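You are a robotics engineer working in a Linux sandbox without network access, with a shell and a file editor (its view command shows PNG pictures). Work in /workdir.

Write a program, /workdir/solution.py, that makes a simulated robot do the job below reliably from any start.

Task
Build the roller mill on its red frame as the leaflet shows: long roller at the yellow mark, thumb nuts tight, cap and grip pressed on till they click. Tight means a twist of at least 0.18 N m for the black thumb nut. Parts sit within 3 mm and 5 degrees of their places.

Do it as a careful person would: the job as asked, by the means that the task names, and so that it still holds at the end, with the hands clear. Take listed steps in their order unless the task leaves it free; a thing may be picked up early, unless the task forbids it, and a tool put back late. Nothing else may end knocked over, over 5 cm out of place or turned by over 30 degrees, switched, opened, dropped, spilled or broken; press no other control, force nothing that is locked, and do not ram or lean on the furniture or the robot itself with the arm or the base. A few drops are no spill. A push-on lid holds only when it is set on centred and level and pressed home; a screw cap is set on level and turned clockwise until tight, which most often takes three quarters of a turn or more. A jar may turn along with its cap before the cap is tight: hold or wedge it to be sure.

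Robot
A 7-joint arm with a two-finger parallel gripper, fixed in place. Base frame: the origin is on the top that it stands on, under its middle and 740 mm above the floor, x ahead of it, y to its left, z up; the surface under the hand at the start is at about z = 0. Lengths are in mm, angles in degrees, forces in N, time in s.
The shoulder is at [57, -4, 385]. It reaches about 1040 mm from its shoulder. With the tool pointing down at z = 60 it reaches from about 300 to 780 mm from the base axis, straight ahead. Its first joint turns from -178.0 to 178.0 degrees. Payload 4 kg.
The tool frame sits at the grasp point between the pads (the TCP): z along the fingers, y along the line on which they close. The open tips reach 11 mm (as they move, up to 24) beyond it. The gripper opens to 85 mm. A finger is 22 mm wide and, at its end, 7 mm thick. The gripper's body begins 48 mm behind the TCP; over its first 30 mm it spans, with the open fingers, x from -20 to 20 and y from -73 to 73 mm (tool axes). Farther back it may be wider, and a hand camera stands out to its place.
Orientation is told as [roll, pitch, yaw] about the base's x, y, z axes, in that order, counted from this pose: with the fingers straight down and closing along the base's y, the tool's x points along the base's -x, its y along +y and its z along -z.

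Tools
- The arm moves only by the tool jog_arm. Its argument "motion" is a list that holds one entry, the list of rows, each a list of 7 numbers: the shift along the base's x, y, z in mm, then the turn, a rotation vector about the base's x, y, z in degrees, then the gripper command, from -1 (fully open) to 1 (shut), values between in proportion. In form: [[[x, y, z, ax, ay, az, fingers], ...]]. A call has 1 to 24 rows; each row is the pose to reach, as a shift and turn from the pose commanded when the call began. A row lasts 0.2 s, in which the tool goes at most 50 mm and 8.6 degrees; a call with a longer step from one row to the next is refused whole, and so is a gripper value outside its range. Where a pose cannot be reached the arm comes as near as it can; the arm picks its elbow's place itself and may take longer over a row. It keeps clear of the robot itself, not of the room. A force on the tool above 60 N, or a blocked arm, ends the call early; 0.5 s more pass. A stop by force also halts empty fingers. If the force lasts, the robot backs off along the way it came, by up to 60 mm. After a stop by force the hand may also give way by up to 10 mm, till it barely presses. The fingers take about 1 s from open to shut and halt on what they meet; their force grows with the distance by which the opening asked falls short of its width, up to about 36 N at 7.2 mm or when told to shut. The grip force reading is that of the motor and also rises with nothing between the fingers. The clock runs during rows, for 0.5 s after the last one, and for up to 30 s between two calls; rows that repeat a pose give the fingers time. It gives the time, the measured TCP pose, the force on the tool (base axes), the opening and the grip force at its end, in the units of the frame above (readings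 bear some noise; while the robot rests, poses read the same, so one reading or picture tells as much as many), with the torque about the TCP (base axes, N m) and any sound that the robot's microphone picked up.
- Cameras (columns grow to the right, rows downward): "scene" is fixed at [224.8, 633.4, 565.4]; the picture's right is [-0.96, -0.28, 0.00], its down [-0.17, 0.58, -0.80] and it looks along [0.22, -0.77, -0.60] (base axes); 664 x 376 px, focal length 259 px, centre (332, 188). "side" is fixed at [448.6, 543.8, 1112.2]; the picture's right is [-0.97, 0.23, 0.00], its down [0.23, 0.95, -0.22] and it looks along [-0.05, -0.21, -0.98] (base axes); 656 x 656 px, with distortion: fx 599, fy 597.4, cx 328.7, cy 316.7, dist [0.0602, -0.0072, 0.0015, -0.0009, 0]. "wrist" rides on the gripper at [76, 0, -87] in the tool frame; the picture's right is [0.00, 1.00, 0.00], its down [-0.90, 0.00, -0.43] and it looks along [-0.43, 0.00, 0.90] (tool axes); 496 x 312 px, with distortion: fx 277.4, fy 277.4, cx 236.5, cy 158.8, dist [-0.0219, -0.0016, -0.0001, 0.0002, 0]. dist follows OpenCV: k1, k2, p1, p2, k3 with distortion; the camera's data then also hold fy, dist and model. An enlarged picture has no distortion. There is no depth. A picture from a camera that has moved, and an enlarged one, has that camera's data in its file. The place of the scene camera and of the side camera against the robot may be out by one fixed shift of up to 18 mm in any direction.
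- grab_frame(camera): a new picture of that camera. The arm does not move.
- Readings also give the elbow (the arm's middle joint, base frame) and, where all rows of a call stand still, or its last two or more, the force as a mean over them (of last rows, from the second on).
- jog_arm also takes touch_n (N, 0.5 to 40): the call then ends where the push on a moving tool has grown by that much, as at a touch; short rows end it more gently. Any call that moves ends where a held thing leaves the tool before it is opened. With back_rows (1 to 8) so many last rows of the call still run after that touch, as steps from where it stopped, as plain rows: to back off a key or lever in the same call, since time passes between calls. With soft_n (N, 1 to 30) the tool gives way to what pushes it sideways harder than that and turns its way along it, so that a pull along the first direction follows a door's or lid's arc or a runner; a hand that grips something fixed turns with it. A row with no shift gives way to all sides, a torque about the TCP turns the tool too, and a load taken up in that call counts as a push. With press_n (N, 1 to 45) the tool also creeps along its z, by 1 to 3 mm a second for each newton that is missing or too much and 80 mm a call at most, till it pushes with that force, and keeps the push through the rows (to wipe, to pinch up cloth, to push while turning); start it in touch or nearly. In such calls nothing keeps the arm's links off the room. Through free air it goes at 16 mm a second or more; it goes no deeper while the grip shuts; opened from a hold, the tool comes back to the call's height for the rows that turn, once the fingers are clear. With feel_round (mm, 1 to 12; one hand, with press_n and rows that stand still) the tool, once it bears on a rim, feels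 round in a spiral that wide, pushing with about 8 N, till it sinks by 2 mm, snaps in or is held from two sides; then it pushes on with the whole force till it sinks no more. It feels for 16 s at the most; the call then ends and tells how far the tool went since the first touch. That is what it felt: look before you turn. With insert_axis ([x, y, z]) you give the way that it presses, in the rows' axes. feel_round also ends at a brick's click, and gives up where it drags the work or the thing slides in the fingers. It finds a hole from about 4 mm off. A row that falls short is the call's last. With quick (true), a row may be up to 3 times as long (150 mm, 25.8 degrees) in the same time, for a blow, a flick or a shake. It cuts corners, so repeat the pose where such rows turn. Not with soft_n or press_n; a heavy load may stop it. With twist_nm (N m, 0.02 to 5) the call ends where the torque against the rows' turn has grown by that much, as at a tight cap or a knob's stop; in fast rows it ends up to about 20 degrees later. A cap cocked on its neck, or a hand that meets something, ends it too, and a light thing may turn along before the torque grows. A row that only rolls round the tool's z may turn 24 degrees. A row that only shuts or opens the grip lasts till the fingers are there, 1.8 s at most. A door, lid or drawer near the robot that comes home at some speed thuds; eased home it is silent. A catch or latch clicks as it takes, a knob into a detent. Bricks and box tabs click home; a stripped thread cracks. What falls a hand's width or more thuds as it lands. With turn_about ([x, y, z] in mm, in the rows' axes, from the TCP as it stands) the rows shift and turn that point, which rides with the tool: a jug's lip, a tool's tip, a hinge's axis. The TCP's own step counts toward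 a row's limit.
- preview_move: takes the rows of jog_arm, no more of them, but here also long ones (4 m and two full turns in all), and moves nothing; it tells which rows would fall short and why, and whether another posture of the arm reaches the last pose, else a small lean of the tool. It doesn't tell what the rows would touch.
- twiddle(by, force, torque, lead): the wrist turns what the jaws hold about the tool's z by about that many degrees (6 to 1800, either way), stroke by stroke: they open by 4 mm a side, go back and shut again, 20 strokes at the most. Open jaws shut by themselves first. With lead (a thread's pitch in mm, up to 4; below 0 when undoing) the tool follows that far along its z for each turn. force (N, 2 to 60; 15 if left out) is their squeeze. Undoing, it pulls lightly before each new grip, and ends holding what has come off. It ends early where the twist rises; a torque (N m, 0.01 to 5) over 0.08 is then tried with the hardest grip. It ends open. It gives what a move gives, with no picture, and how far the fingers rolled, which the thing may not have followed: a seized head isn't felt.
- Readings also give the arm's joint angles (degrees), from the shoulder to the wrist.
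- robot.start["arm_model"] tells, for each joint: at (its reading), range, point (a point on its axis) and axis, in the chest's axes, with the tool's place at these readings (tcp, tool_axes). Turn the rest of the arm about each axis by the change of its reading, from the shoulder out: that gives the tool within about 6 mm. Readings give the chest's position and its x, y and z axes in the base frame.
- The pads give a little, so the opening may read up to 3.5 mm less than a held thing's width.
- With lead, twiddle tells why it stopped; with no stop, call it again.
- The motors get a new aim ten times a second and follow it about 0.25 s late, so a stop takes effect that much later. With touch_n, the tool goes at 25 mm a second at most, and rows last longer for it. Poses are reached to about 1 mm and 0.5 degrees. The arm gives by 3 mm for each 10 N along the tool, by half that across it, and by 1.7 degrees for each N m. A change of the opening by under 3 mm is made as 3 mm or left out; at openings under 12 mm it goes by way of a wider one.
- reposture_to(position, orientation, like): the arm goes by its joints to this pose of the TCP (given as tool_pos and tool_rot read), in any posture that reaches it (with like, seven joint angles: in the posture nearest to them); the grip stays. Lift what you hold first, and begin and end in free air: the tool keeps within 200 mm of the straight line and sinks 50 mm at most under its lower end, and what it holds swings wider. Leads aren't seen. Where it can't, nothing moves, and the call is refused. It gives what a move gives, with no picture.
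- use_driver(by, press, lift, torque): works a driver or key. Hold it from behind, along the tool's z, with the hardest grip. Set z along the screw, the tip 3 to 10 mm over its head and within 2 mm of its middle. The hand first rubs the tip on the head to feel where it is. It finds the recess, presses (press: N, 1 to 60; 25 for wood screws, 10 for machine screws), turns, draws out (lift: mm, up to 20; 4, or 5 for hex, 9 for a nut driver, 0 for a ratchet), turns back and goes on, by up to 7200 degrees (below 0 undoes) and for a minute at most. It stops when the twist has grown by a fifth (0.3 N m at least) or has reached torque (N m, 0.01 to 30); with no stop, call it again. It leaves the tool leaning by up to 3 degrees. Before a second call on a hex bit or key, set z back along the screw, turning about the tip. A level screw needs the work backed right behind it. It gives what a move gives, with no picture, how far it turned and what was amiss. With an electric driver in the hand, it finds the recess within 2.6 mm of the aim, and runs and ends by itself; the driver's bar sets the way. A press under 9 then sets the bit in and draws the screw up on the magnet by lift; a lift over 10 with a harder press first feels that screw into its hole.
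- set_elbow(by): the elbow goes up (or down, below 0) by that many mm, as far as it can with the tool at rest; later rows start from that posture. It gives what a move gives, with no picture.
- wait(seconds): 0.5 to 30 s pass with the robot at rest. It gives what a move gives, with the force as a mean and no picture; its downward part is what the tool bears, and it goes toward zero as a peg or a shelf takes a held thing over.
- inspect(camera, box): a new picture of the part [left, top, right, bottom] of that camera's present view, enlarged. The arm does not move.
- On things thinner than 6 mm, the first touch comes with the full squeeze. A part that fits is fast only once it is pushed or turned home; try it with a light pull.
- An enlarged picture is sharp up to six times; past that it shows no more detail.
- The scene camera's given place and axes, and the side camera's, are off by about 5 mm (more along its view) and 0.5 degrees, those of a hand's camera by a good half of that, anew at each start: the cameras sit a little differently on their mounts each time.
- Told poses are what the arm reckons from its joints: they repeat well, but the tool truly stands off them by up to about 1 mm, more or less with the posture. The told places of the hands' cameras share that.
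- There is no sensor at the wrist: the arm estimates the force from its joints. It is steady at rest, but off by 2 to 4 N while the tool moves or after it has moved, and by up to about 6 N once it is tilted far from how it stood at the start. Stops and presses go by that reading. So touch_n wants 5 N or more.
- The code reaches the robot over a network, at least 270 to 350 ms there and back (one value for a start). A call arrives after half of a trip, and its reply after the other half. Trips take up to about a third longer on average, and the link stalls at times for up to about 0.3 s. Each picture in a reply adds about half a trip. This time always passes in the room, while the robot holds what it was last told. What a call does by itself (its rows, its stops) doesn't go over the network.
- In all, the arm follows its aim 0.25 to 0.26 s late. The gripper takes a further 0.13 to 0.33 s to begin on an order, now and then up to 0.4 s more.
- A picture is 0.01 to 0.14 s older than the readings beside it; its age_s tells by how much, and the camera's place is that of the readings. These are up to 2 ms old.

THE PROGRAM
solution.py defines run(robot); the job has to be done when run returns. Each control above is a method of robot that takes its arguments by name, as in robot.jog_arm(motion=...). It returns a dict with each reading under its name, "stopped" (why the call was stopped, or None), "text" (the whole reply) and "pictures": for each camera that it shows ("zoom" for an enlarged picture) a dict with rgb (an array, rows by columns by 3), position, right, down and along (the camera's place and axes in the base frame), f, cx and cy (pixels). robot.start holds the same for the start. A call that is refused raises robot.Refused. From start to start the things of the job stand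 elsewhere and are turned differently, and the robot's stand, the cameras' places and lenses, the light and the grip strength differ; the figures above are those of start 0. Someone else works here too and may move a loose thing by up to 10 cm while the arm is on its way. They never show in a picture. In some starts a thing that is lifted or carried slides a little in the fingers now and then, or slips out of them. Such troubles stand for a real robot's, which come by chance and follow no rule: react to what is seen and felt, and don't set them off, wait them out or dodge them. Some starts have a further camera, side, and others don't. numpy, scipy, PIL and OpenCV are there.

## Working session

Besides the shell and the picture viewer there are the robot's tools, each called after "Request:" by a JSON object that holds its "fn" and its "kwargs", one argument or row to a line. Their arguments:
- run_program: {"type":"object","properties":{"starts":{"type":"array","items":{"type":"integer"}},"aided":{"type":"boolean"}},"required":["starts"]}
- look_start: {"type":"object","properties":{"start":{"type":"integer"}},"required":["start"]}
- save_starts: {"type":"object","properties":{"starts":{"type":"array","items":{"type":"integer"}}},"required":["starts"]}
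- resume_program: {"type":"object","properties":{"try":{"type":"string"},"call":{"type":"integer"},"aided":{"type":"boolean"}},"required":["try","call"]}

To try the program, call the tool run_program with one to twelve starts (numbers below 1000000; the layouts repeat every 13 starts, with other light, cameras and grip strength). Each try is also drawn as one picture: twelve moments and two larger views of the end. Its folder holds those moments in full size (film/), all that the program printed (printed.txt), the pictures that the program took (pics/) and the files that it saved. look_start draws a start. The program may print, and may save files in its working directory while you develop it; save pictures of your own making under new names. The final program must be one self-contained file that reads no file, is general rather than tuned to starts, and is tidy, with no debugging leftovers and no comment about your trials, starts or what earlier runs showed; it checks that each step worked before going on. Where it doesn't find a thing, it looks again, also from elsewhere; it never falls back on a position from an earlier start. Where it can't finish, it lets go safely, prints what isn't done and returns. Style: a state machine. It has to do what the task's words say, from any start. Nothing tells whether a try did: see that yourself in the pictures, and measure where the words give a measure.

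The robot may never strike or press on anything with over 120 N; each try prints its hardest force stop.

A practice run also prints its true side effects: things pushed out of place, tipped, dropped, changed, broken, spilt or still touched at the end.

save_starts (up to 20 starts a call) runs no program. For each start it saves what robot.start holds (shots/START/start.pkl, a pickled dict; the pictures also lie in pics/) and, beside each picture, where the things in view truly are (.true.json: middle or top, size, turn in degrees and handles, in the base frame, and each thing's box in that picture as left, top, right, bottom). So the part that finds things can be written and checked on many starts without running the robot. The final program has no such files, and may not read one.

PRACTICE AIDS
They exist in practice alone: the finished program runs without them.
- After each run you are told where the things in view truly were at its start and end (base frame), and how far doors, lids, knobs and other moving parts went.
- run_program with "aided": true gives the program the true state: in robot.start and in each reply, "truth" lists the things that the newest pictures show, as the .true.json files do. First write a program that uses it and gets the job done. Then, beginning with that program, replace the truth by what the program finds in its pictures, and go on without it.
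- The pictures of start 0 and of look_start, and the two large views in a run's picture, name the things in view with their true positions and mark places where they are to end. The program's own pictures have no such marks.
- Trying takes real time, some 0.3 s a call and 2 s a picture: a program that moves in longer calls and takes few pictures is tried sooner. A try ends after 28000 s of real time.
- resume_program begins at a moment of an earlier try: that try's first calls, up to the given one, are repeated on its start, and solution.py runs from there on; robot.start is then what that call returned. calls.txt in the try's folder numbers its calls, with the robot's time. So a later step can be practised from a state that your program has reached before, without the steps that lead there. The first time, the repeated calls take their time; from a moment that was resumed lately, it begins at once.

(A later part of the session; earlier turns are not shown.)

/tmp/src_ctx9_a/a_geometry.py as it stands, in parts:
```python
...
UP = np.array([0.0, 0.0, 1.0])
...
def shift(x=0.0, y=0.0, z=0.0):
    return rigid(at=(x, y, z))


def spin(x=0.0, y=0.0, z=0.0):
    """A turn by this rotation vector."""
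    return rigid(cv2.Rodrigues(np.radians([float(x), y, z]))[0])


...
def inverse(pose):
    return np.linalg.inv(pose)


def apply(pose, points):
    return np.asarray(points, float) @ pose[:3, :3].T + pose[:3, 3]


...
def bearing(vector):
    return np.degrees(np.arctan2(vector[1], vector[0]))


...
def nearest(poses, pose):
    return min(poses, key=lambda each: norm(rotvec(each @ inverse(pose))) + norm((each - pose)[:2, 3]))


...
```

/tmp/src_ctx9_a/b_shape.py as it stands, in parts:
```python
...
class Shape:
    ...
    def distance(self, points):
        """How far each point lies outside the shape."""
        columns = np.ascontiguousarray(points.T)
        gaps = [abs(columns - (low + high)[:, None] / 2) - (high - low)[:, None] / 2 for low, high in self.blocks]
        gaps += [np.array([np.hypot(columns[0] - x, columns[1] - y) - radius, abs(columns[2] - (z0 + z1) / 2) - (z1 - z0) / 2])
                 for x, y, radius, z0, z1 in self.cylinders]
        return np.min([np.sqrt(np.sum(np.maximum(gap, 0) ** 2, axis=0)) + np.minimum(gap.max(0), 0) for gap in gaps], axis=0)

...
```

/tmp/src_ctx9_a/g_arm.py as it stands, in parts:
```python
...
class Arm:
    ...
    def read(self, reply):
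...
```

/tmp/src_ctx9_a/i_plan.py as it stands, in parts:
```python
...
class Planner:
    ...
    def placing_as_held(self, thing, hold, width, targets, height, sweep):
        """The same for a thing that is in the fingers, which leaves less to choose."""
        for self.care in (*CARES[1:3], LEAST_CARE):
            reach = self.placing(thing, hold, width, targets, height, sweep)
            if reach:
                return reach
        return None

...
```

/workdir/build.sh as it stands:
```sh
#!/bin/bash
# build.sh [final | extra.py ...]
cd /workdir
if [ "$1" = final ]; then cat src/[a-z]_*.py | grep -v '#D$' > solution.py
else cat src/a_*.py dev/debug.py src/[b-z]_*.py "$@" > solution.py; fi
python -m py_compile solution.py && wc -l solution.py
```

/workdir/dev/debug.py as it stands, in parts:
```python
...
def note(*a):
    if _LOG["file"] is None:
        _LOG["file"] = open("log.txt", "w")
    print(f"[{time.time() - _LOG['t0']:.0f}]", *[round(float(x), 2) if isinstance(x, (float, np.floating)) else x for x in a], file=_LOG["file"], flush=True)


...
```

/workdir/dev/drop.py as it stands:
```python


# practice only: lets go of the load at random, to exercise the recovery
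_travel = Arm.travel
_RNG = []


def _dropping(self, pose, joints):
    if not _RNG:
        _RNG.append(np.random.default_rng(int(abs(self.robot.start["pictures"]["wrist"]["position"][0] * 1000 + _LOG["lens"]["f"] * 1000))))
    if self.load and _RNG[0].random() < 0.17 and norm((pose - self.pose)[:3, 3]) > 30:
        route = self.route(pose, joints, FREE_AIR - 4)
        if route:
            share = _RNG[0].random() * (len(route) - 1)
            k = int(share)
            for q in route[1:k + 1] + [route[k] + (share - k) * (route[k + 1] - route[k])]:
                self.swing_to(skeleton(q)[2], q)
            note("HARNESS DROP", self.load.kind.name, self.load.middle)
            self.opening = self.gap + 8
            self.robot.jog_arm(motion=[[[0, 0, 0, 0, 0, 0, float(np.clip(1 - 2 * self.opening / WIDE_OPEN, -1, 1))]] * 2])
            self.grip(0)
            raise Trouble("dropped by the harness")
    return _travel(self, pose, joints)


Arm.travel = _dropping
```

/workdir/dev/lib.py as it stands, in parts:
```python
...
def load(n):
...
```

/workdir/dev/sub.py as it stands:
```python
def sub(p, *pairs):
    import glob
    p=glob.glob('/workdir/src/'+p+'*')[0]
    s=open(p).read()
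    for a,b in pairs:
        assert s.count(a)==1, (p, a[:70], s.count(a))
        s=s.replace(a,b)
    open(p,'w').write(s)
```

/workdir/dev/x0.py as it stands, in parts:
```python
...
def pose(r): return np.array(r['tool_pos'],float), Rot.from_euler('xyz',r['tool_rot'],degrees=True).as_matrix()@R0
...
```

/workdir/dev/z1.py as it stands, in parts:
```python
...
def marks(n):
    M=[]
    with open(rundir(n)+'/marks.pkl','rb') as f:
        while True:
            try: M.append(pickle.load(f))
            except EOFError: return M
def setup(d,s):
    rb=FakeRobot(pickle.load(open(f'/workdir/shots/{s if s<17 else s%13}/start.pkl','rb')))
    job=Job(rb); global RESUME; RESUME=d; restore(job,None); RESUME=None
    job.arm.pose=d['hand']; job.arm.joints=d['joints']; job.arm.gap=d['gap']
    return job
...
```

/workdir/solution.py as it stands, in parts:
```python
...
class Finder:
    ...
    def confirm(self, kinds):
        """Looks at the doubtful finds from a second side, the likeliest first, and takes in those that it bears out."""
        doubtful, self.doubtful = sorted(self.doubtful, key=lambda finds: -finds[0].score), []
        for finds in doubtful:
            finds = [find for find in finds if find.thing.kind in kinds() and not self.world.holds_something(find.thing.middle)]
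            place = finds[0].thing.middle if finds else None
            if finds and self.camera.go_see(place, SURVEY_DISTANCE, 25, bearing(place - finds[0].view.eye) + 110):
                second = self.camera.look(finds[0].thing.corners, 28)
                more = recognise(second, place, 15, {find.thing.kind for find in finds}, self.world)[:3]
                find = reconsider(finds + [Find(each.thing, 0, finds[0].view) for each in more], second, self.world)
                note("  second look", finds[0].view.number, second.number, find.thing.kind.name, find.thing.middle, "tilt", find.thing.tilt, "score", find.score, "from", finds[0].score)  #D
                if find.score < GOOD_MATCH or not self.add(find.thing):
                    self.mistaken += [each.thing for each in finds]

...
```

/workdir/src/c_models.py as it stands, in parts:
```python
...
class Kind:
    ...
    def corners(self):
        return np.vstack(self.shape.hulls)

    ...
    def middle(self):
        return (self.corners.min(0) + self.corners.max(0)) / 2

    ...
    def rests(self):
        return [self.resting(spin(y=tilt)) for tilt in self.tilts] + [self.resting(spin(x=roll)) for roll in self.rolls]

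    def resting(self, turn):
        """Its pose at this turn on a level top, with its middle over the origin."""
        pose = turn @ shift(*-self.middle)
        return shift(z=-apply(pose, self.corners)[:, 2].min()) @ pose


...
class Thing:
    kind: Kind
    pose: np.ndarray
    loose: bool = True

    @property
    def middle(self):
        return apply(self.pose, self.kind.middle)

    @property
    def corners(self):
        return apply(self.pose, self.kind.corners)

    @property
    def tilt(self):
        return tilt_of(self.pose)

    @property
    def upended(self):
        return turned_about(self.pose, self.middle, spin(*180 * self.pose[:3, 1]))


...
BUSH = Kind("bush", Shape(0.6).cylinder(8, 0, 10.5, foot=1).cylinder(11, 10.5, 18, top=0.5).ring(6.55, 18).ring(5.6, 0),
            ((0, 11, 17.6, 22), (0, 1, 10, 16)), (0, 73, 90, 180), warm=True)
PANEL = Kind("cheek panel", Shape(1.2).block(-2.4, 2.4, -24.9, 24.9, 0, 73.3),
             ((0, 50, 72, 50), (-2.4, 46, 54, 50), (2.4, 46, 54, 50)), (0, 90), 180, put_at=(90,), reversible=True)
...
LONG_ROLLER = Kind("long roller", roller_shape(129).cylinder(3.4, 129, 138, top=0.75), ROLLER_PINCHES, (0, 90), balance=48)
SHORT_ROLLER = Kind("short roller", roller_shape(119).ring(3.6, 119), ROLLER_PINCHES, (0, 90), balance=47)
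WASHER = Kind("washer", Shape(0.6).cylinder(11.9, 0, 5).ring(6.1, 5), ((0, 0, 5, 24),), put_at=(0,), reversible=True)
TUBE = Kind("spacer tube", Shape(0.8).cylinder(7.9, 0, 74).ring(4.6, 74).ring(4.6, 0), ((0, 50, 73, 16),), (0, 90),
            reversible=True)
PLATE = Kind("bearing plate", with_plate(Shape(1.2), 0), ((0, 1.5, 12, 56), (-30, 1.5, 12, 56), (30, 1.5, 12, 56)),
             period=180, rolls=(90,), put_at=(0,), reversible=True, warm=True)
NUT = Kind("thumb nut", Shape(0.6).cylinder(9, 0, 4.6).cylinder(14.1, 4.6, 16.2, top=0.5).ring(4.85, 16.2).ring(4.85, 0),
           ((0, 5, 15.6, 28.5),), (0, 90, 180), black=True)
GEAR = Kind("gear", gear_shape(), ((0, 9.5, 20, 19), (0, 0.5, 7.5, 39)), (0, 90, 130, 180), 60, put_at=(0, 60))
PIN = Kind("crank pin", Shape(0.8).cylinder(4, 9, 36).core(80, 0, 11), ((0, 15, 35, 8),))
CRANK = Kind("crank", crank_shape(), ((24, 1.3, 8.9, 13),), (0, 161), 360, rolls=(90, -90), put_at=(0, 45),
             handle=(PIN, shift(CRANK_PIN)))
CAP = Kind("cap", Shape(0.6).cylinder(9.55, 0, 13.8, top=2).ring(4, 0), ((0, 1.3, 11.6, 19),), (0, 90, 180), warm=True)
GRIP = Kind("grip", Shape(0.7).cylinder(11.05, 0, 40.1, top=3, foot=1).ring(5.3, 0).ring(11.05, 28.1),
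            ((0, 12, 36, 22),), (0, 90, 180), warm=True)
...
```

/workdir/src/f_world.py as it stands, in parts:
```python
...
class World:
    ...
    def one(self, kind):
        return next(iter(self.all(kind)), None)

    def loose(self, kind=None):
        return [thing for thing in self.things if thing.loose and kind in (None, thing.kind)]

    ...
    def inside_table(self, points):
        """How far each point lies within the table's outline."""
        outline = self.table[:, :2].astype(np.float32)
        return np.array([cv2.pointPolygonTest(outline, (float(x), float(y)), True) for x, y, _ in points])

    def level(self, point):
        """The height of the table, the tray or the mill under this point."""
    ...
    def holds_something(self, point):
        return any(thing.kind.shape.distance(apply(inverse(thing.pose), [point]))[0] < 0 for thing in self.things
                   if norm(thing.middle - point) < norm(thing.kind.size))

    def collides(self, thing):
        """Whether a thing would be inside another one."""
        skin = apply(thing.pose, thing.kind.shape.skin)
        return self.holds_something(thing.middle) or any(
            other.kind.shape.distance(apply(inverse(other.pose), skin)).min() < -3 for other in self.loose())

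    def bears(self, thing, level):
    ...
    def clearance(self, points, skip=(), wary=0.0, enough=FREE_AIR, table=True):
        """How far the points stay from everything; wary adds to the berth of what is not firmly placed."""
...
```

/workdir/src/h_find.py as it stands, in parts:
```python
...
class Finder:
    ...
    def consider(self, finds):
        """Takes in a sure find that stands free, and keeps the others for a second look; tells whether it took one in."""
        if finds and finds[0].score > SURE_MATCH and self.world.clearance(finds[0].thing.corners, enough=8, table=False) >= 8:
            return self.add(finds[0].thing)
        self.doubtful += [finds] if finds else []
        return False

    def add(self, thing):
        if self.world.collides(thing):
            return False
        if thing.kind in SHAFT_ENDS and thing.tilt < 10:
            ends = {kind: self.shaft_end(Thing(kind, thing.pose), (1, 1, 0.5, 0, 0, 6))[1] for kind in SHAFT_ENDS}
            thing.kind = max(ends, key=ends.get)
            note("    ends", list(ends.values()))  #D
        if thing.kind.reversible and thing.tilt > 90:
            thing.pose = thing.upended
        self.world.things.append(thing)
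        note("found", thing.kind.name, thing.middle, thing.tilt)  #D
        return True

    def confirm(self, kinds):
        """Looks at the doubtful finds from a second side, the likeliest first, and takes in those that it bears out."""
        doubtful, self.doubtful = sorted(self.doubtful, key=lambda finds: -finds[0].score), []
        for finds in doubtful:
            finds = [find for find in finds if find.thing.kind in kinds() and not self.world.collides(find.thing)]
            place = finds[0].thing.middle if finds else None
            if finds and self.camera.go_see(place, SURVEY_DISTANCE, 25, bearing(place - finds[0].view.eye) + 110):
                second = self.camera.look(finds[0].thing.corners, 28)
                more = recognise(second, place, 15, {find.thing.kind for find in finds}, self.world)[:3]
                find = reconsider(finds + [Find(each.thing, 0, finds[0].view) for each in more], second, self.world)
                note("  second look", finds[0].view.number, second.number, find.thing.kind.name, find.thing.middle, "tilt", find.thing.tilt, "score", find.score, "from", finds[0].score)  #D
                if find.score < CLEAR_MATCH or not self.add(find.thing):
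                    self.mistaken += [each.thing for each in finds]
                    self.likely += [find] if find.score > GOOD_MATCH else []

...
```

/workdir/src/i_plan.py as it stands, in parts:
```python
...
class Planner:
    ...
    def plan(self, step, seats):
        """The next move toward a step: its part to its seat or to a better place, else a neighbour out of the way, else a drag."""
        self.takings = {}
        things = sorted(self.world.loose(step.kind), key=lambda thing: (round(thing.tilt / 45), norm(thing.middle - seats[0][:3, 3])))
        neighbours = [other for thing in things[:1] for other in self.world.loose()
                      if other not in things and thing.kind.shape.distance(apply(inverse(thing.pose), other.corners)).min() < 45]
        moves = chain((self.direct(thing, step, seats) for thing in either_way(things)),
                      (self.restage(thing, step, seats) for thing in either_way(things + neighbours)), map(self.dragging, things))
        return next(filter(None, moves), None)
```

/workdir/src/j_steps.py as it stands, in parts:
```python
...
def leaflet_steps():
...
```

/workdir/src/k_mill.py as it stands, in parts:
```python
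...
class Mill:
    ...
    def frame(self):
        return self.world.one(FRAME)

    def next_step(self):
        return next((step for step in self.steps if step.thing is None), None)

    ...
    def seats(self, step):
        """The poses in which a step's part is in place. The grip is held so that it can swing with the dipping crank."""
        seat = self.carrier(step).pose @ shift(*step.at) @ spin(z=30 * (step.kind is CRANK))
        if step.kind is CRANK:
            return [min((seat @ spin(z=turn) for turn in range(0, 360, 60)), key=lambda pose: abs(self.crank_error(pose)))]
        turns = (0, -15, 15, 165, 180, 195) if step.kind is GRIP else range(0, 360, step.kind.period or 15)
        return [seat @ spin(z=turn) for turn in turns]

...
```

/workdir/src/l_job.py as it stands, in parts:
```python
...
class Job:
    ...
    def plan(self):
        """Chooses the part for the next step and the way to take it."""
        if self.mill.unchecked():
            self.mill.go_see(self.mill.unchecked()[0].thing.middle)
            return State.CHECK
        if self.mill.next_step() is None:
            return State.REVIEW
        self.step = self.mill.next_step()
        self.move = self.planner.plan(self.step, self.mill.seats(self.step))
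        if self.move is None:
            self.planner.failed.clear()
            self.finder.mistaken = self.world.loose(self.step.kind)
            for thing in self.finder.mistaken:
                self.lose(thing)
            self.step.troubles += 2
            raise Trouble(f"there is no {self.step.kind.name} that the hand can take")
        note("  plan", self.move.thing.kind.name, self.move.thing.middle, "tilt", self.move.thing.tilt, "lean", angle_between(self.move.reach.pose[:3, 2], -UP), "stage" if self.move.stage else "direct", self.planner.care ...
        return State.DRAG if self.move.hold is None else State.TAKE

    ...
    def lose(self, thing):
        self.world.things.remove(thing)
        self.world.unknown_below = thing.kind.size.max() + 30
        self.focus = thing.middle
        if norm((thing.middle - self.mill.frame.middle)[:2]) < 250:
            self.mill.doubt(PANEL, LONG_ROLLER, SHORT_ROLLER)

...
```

```bash
cd /workdir && ls shots/3/pics shots/16/pics; python - <<'EOF'
import json
d=json.load(open('/workdir/shots/16/pics/000_scene.true.json')) if __import__('os').path.exists('/workdir/shots/16/pics/000_scene.true.json') else None
for t in (d if isinstance(d,list) else d.get('things',d)):
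    print(str(t)[:200])
EOF
sed -n '/^\[911\]/,/^\[938\]/p' runs/031_start16/log.txt | cut -c1-170 | head -40
```

```text
shots/16/pics:
000_scene.json
000_scene.png
000_scene.true.json
000_side.json
000_side.png
000_side.true.json
000_wrist.json
000_wrist.png
000_wrist.true.json

shots/3/pics:
000_scene.json
000_scene.png
000_scene.true.json
000_side.json
000_side.png
000_side.true.json
000_wrist.json
000_wrist.png
000_wrist.true.json
{'name': 'bronze bush', 'centre': [357.0, 435.0, 9.0], 'size': [22.0, 21.0, 18.0], 'yaw': 121.0, 'tilt': 0, 'foot_top_z': [0.0, 18.0], 'box': [317, 235, 326, 244]}
{'name': 'bronze bush', 'centre': [506.0, 493.0, 9.0], 'size': [22.0, 21.0, 18.0], 'yaw': 87.0, 'tilt': 0, 'foot_top_z': [0.0, 18.0], 'box': [268, 277, 278, 287]}
{'name': 'long drive roller', 'centre': [705.0, 185.0, 69.0], 'size': [32.0, 32.0, 138.0], 'yaw': -128.0, 'tilt': 0, 'foot_top_z': [0.0, 138.0], 'box': [148, 182, 182, 208]}
{'name': 'roller washer', 'centre': [698.0, 397.0, 39.0], 'size': [24.0, 24.0, 5.0], 'yaw': 173.0, 'tilt': 0, 'foot_top_z': [36.0, 41.0], 'box': [179, 267, 190, 278]}
{'name': 'spacer tube', 'centre': [753.0, 390.0, 65.0], 'size': [16.0, 15.0, 74.0], 'yaw': 173.0, 'tilt': 0, 'foot_top_z': [28.0, 102.0], 'box': [141, 270, 167, 282]}
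{'name': 'cheek panel', 'centre': [738.0, 276.0, 65.0], 'size': [5.0, 50.0, 73.0], 'yaw': 173.0, 'tilt': 0, 'foot_top_z': [28.0, 101.0], 'box': [146, 216, 164, 243]}
{'name': 'roller gear', 'centre': [455.0, 162.0, 10.0], 'size': [39.0, 39.0, 20.0], 'yaw': 164.0, 'tilt': 0, 'foot_top_z': [0.0, 20.0], 'box': [254, 164, 267, 177]}
{'name': 'bronze bush', 'centre': [491.0, 363.0, 9.0], 'size': [22.0, 21.0, 18.0], 'yaw': -66.0, 'tilt': 0, 'foot_top_z': [0.0, 18.0], 'box': [261, 228, 270, 237]}
{'name': 'bronze bush', 'centre': [487.0, 257.0, 23.0], 'size': [22.0, 21.0, 18.0], 'yaw': -34.0, 'tilt': 0, 'foot_top_z': [14.0, 32.0], 'box': [252, 193, 260, 201]}
{'name': 'short idler roller', 'centre': [589.0, 125.0, 60.0], 'size': [32.0, 32.0, 119.0], 'yaw': -35.0, 'tilt': 0, 'foot_top_z': [0.0, 119.0], 'box': [196, 152, 218, 177]}
{'name': 'roller washer', 'centre': [691.0, 342.0, 39.0], 'size': [24.0, 24.0, 5.0], 'yaw': 173.0, 'tilt': 0, 'foot_top_z': [36.0, 41.0], 'box': [179, 246, 189, 255]}
{'name': 'spacer tube', 'centre': [746.0, 335.0, 65.0], 'size': [16.0, 15.0, 74.0], 'yaw': 173.0, 'tilt': 0, 'foot_top_z': [28.0, 102.0], 'box': [142, 246, 167, 260]}
{'name': 'cheek panel', 'centre': [689.0, 282.0, 65.0], 'size': [5.0, 50.0, 73.0], 'yaw': 173.0, 'tilt': 0, 'foot_top_z': [28.0, 101.0], 'box': [168, 211, 183, 238]}
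{'name': 'roller gear', 'centre': [35.0, 480.0, 10.0], 'size': [39.0, 39.0, 20.0], 'yaw': 87.0, 'tilt': 0, 'foot_top_z': [0.0, 20.0], 'box': [427, 207, 442, 220]}
{'name': 'bearing plate', 'centre': [261.0, 138.0, 6.0], 'size': [166.0, 56.0, 12.0], 'yaw': 19.0, 'tilt': 0, 'foot_top_z': [0.0, 12.0], 'box': [291, 125, 342, 166]}
{'name': 'crank arm', 'centre': [114.0, 458.0, 18.0], 'size': [85.0, 21.0, 36.0], 'yaw': 78.0, 'tilt': 0, 'foot_top_z': [0.0, 36.0], 'box': [399, 201, 414, 232]}
[911]   plan long roller [705.85 184.28  69.05] tilt 0.0 lean 20.0 direct Care(wary=0.0, room=0.8, air=7, drops=(0, 1, 2.5, 4))
[911] STATE DRAG long roller
[916]    read 775.2 [352.5 270.  146.6] F [-0.1  0.  -1.8] gap 0.0  
[917]   travel 2 legs to [697.9  186.41 188.43] [ 21.76  49.31   0.    75.64  18.46  40.28 -49.35] [[384.0, 239.0, 147.0]]
[917]    read 776.8 [384.  238.6 146.3] F [-0.3  1.2  0.8] gap 0.0  
[918]    read 779.4 [698.1 186.7 188.9] F [-0.5 -0.5 -0.5] gap 0.0  
[918]    read 781.2 [697.6 186.7 169.5] F [0.7 0.7 0.5] gap 0.0  
[919]    read 784.1 [698.8 186.5 161.8] F [-0.2  0.9  3.5] gap 0.0  
[921]    read 789.6 [775.2 165.3 159.5] F [ 0.1 -0.2 -0.9] gap 0.0  
[921]    read 791.9 [775.6 166.  180.2] F [-0.1 -0.8 -2.3] gap 0.0  
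[922]    read 794.7 [775.4 166.  215.9] F [-0.6 -0.9 -1.6] gap 0.0  
[922] STATE FIND_PARTS long roller
[922]    read 797.6 [775.4 166.  215.6] F [-0.4 -0.8 -1.6] gap 85.2  
[923]   travel 1 legs to [710.18 163.89 350.21] [ 17.51  35.66   0.    72.16   9.76  48.62 -22.44] []
[923]    read 799.7 [710.1 164.1 350.5] F [-0.4 -0.5 -1.4] gap 85.2  
[923]    read 801.1 [710.5 163.9 350.3] F [ 0.3 -0.6 -1.2] gap 85.2  
[926]   identify 116 [772.84 167.82  10.  ] [('long roller', 90, 0.54), ('long roller', 90, 0.37)]
[926]   travel 1 legs to [728.44 212.04 366.4 ] [ 27.52  50.86   0.    39.81  23.36  80.09 -69.72] []
[927]    read 807.4 [728.2 212.1 366.6] F [-0.5 -0.5  0.2] gap 85.2  
[927]    read 808.9 [728.2 212.1 366.3] F [-0.3 -0.5  0.1] gap 85.2  
[932]   second look 116 117 long roller [784.65 164.71  16.2 ] tilt 90.0 score 0.56 from 0.54
[932] found long roller [784.65 164.71  16.2 ] 90.0
[932] STATE PLAN long roller
[938]   plan long roller [784.65 164.71  16.2 ] tilt 90.0 lean 0.0 stage Care(wary=6, room=0.8, air=18.0, drops=(0, 1, 2.5, 4))
```

```bash
cd /workdir && cat > /tmp/e3.py <<'EOF'
exec(open('dev/sub.py').read())
sub('c_', ('''    loose: bool = True

''','''    loose: bool = True
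    score: float = 1.0  # how sure its finding was

'''),('60, put_at=(0, 60))','60, put_at=(0, 60, 90))'))
sub('f_', ('''    def collides(self, thing):
        """Whether a thing would be inside another one."""
        skin = apply(thing.pose, thing.kind.shape.skin)
        return self.holds_something(thing.middle) or any(
            other.kind.shape.distance(apply(inverse(other.pose), skin)).min() < -3 for other in self.loose())
''','''    def near(self, thing, gap):
        """The other loose things that come closer to a thing than this gap."""
        skin = apply(thing.pose, thing.kind.shape.skin)
        return [other for other in self.loose()
                if other is not thing and other.kind.shape.distance(apply(inverse(other.pose), skin)).min() < gap]
'''))
sub('h_', ('            return self.add(finds[0].thing)','            return self.add(finds[0])'),
('''    def add(self, thing):
        if self.world.collides(thing):
            return False
''','''    def add(self, find):
        """Takes a find into the world, in place of less sure ones that it would be inside of; tells whether it did."""
        thing, rivals = find.thing, self.world.near(find.thing, -3)
        if self.world.holds_something(thing.middle) or any(rival.score > find.score for rival in rivals):
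            return False
        thing.score, self.world.things = find.score, [other for other in self.world.things if other not in rivals]
'''),
('not self.world.collides(find.thing)]','not self.world.holds_something(find.thing.middle)]'),
('not self.add(find.thing):','not self.add(find):'),
('''                self.add(find.thing)''','''                self.add(find)'''),
('note("found", thing.kind.name, thing.middle, thing.tilt)','note("found", thing.kind.name, thing.middle, thing.tilt, find.score, [r.kind.name for r in rivals] or "")'))
sub('i_', ('''        neighbours = [other for thing in things[:1] for other in self.world.loose()
                      if other not in things and thing.kind.shape.distance(apply(inverse(thing.pose), other.corners)).min() < 45]
''','''        neighbours = [other for thing in things[:1] for other in self.world.near(thing, 45) if other not in things]
        low = [thing for thing in things if np.ptp(thing.corners[:, 2]) < 60]
'''),('map(self.dragging, things))','map(self.dragging, low))'))
sub('l_', ('''            self.finder.mistaken = self.world.loose(self.step.kind)
            for thing in self.finder.mistaken:
                self.lose(thing)
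''','''            things = self.finder.mistaken = self.world.loose(self.step.kind)
            neighbours = [other for thing in things for other in self.world.near(thing, 45) if other.score < 1]
            for thing in dict.fromkeys(neighbours + things):
                self.lose(thing)
'''))
EOF
python /tmp/e3.py && cat > dev/z8.py <<'EOF'
# fuzz: a part dropped at a random place and rest; chain of plans. z8.py RUN seed count
exec(open('dev/z1.py').read().split("if __name__")[0])
name=sys.argv[1]; M=marks(name); s=int(name.split('_')[1]); rng=np.random.default_rng(int(sys.argv[2]))
plans=[d for d in M if d['state']=='PLAN' and d['step']]
cases=[(k,r) for k in (BUSH,PANEL,LONG_ROLLER,SHORT_ROLLER,WASHER,TUBE,PLATE,NUT,GEAR,CRANK,CAP,GRIP) for r in k.rests[1:] or k.rests]
if len(sys.argv)>4: cases=[c for c in cases if c[0].name in sys.argv[4].split(',')]
for n in range(int(sys.argv[3])):
    kind,rest=cases[n%len(cases)]
    ds=[d for d in plans if next(x for x in leaflet_steps() if x.name==d['step']).kind is kind]
    if not ds: continue
    job=setup(ds[-1],s); w=job.world; st=job.mill.next_step(); pl=job.planner
    for t in w.loose(kind): w.things.remove(t)
    while True:
        p=job.mill.frame.middle*(1,1,0)+np.r_[rng.normal(0,130,2),0]
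        th=Thing(kind,shift(*p)@spin(z=rng.uniform(0,360))@rest); lv=w.level(th.middle); th.pose=shift(z=lv)@th.pose
        if w.inside_table([p])[0]>30 and w.clearance(apply(th.pose,kind.shape.skin)+UP*1,table=False)>0.5: break
    w.things.append(th); out=[]; t0=time.time(); loc=apply(inverse(job.mill.frame.pose),th.middle).round(); start=(th.middle.round(),round(th.tilt))
    for rep in range(7):
        m=pl.plan(st,job.mill.seats(st))
        if m is None: out.append('NONE'); break
        t=m.thing
        if m.hold is None: out.append('DRAG'); t.pose=shift(*(m.way_out-m.reach.pose)[:3,3])@t.pose; continue
        if not m.stage: out.append('direct'); break
        r=pl.placing_as_held(t,m.hold,m.width,m.stage,25,(0,)); t.pose=nearest(m.stage,r.pose@m.hold)
        out.append(('' if t is th else t.kind.name)+f'stage{t.tilt:.0f}')
        if t.kind is BUSH and t.tilt>45 and t.tilt<100: t.pose=shift(*t.middle*(1,1,0))@spin(z=bearing(t.pose[:3,2]))@BUSH.resting(spin(y=73))
        if t.kind in (GEAR,CRANK) and t.tilt<65: t.pose=shift(*t.middle*(1,1,0))@spin(z=rng.uniform(0,360))@t.kind.rests[0]
    print(n,kind.name,*start,'on mill',loc,' '.join(out),f'{time.time()-t0:.0f}s',flush=True)
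EOF
export OMP_NUM_THREADS=1; ./build.sh dev/drop.py; (nohup python dev/z8.py 31_18 1 48 > /tmp/z8a.txt 2>&1 &); sleep 20; cat /tmp/z8a.txt
```

```text
2505 solution.py
0 bush [477.  58.  10.] 73 on mill [-44. 107.  10.] direct 4s
```

```bash
cd /workdir && ./build.sh
```

```text
2479 solution.py
```

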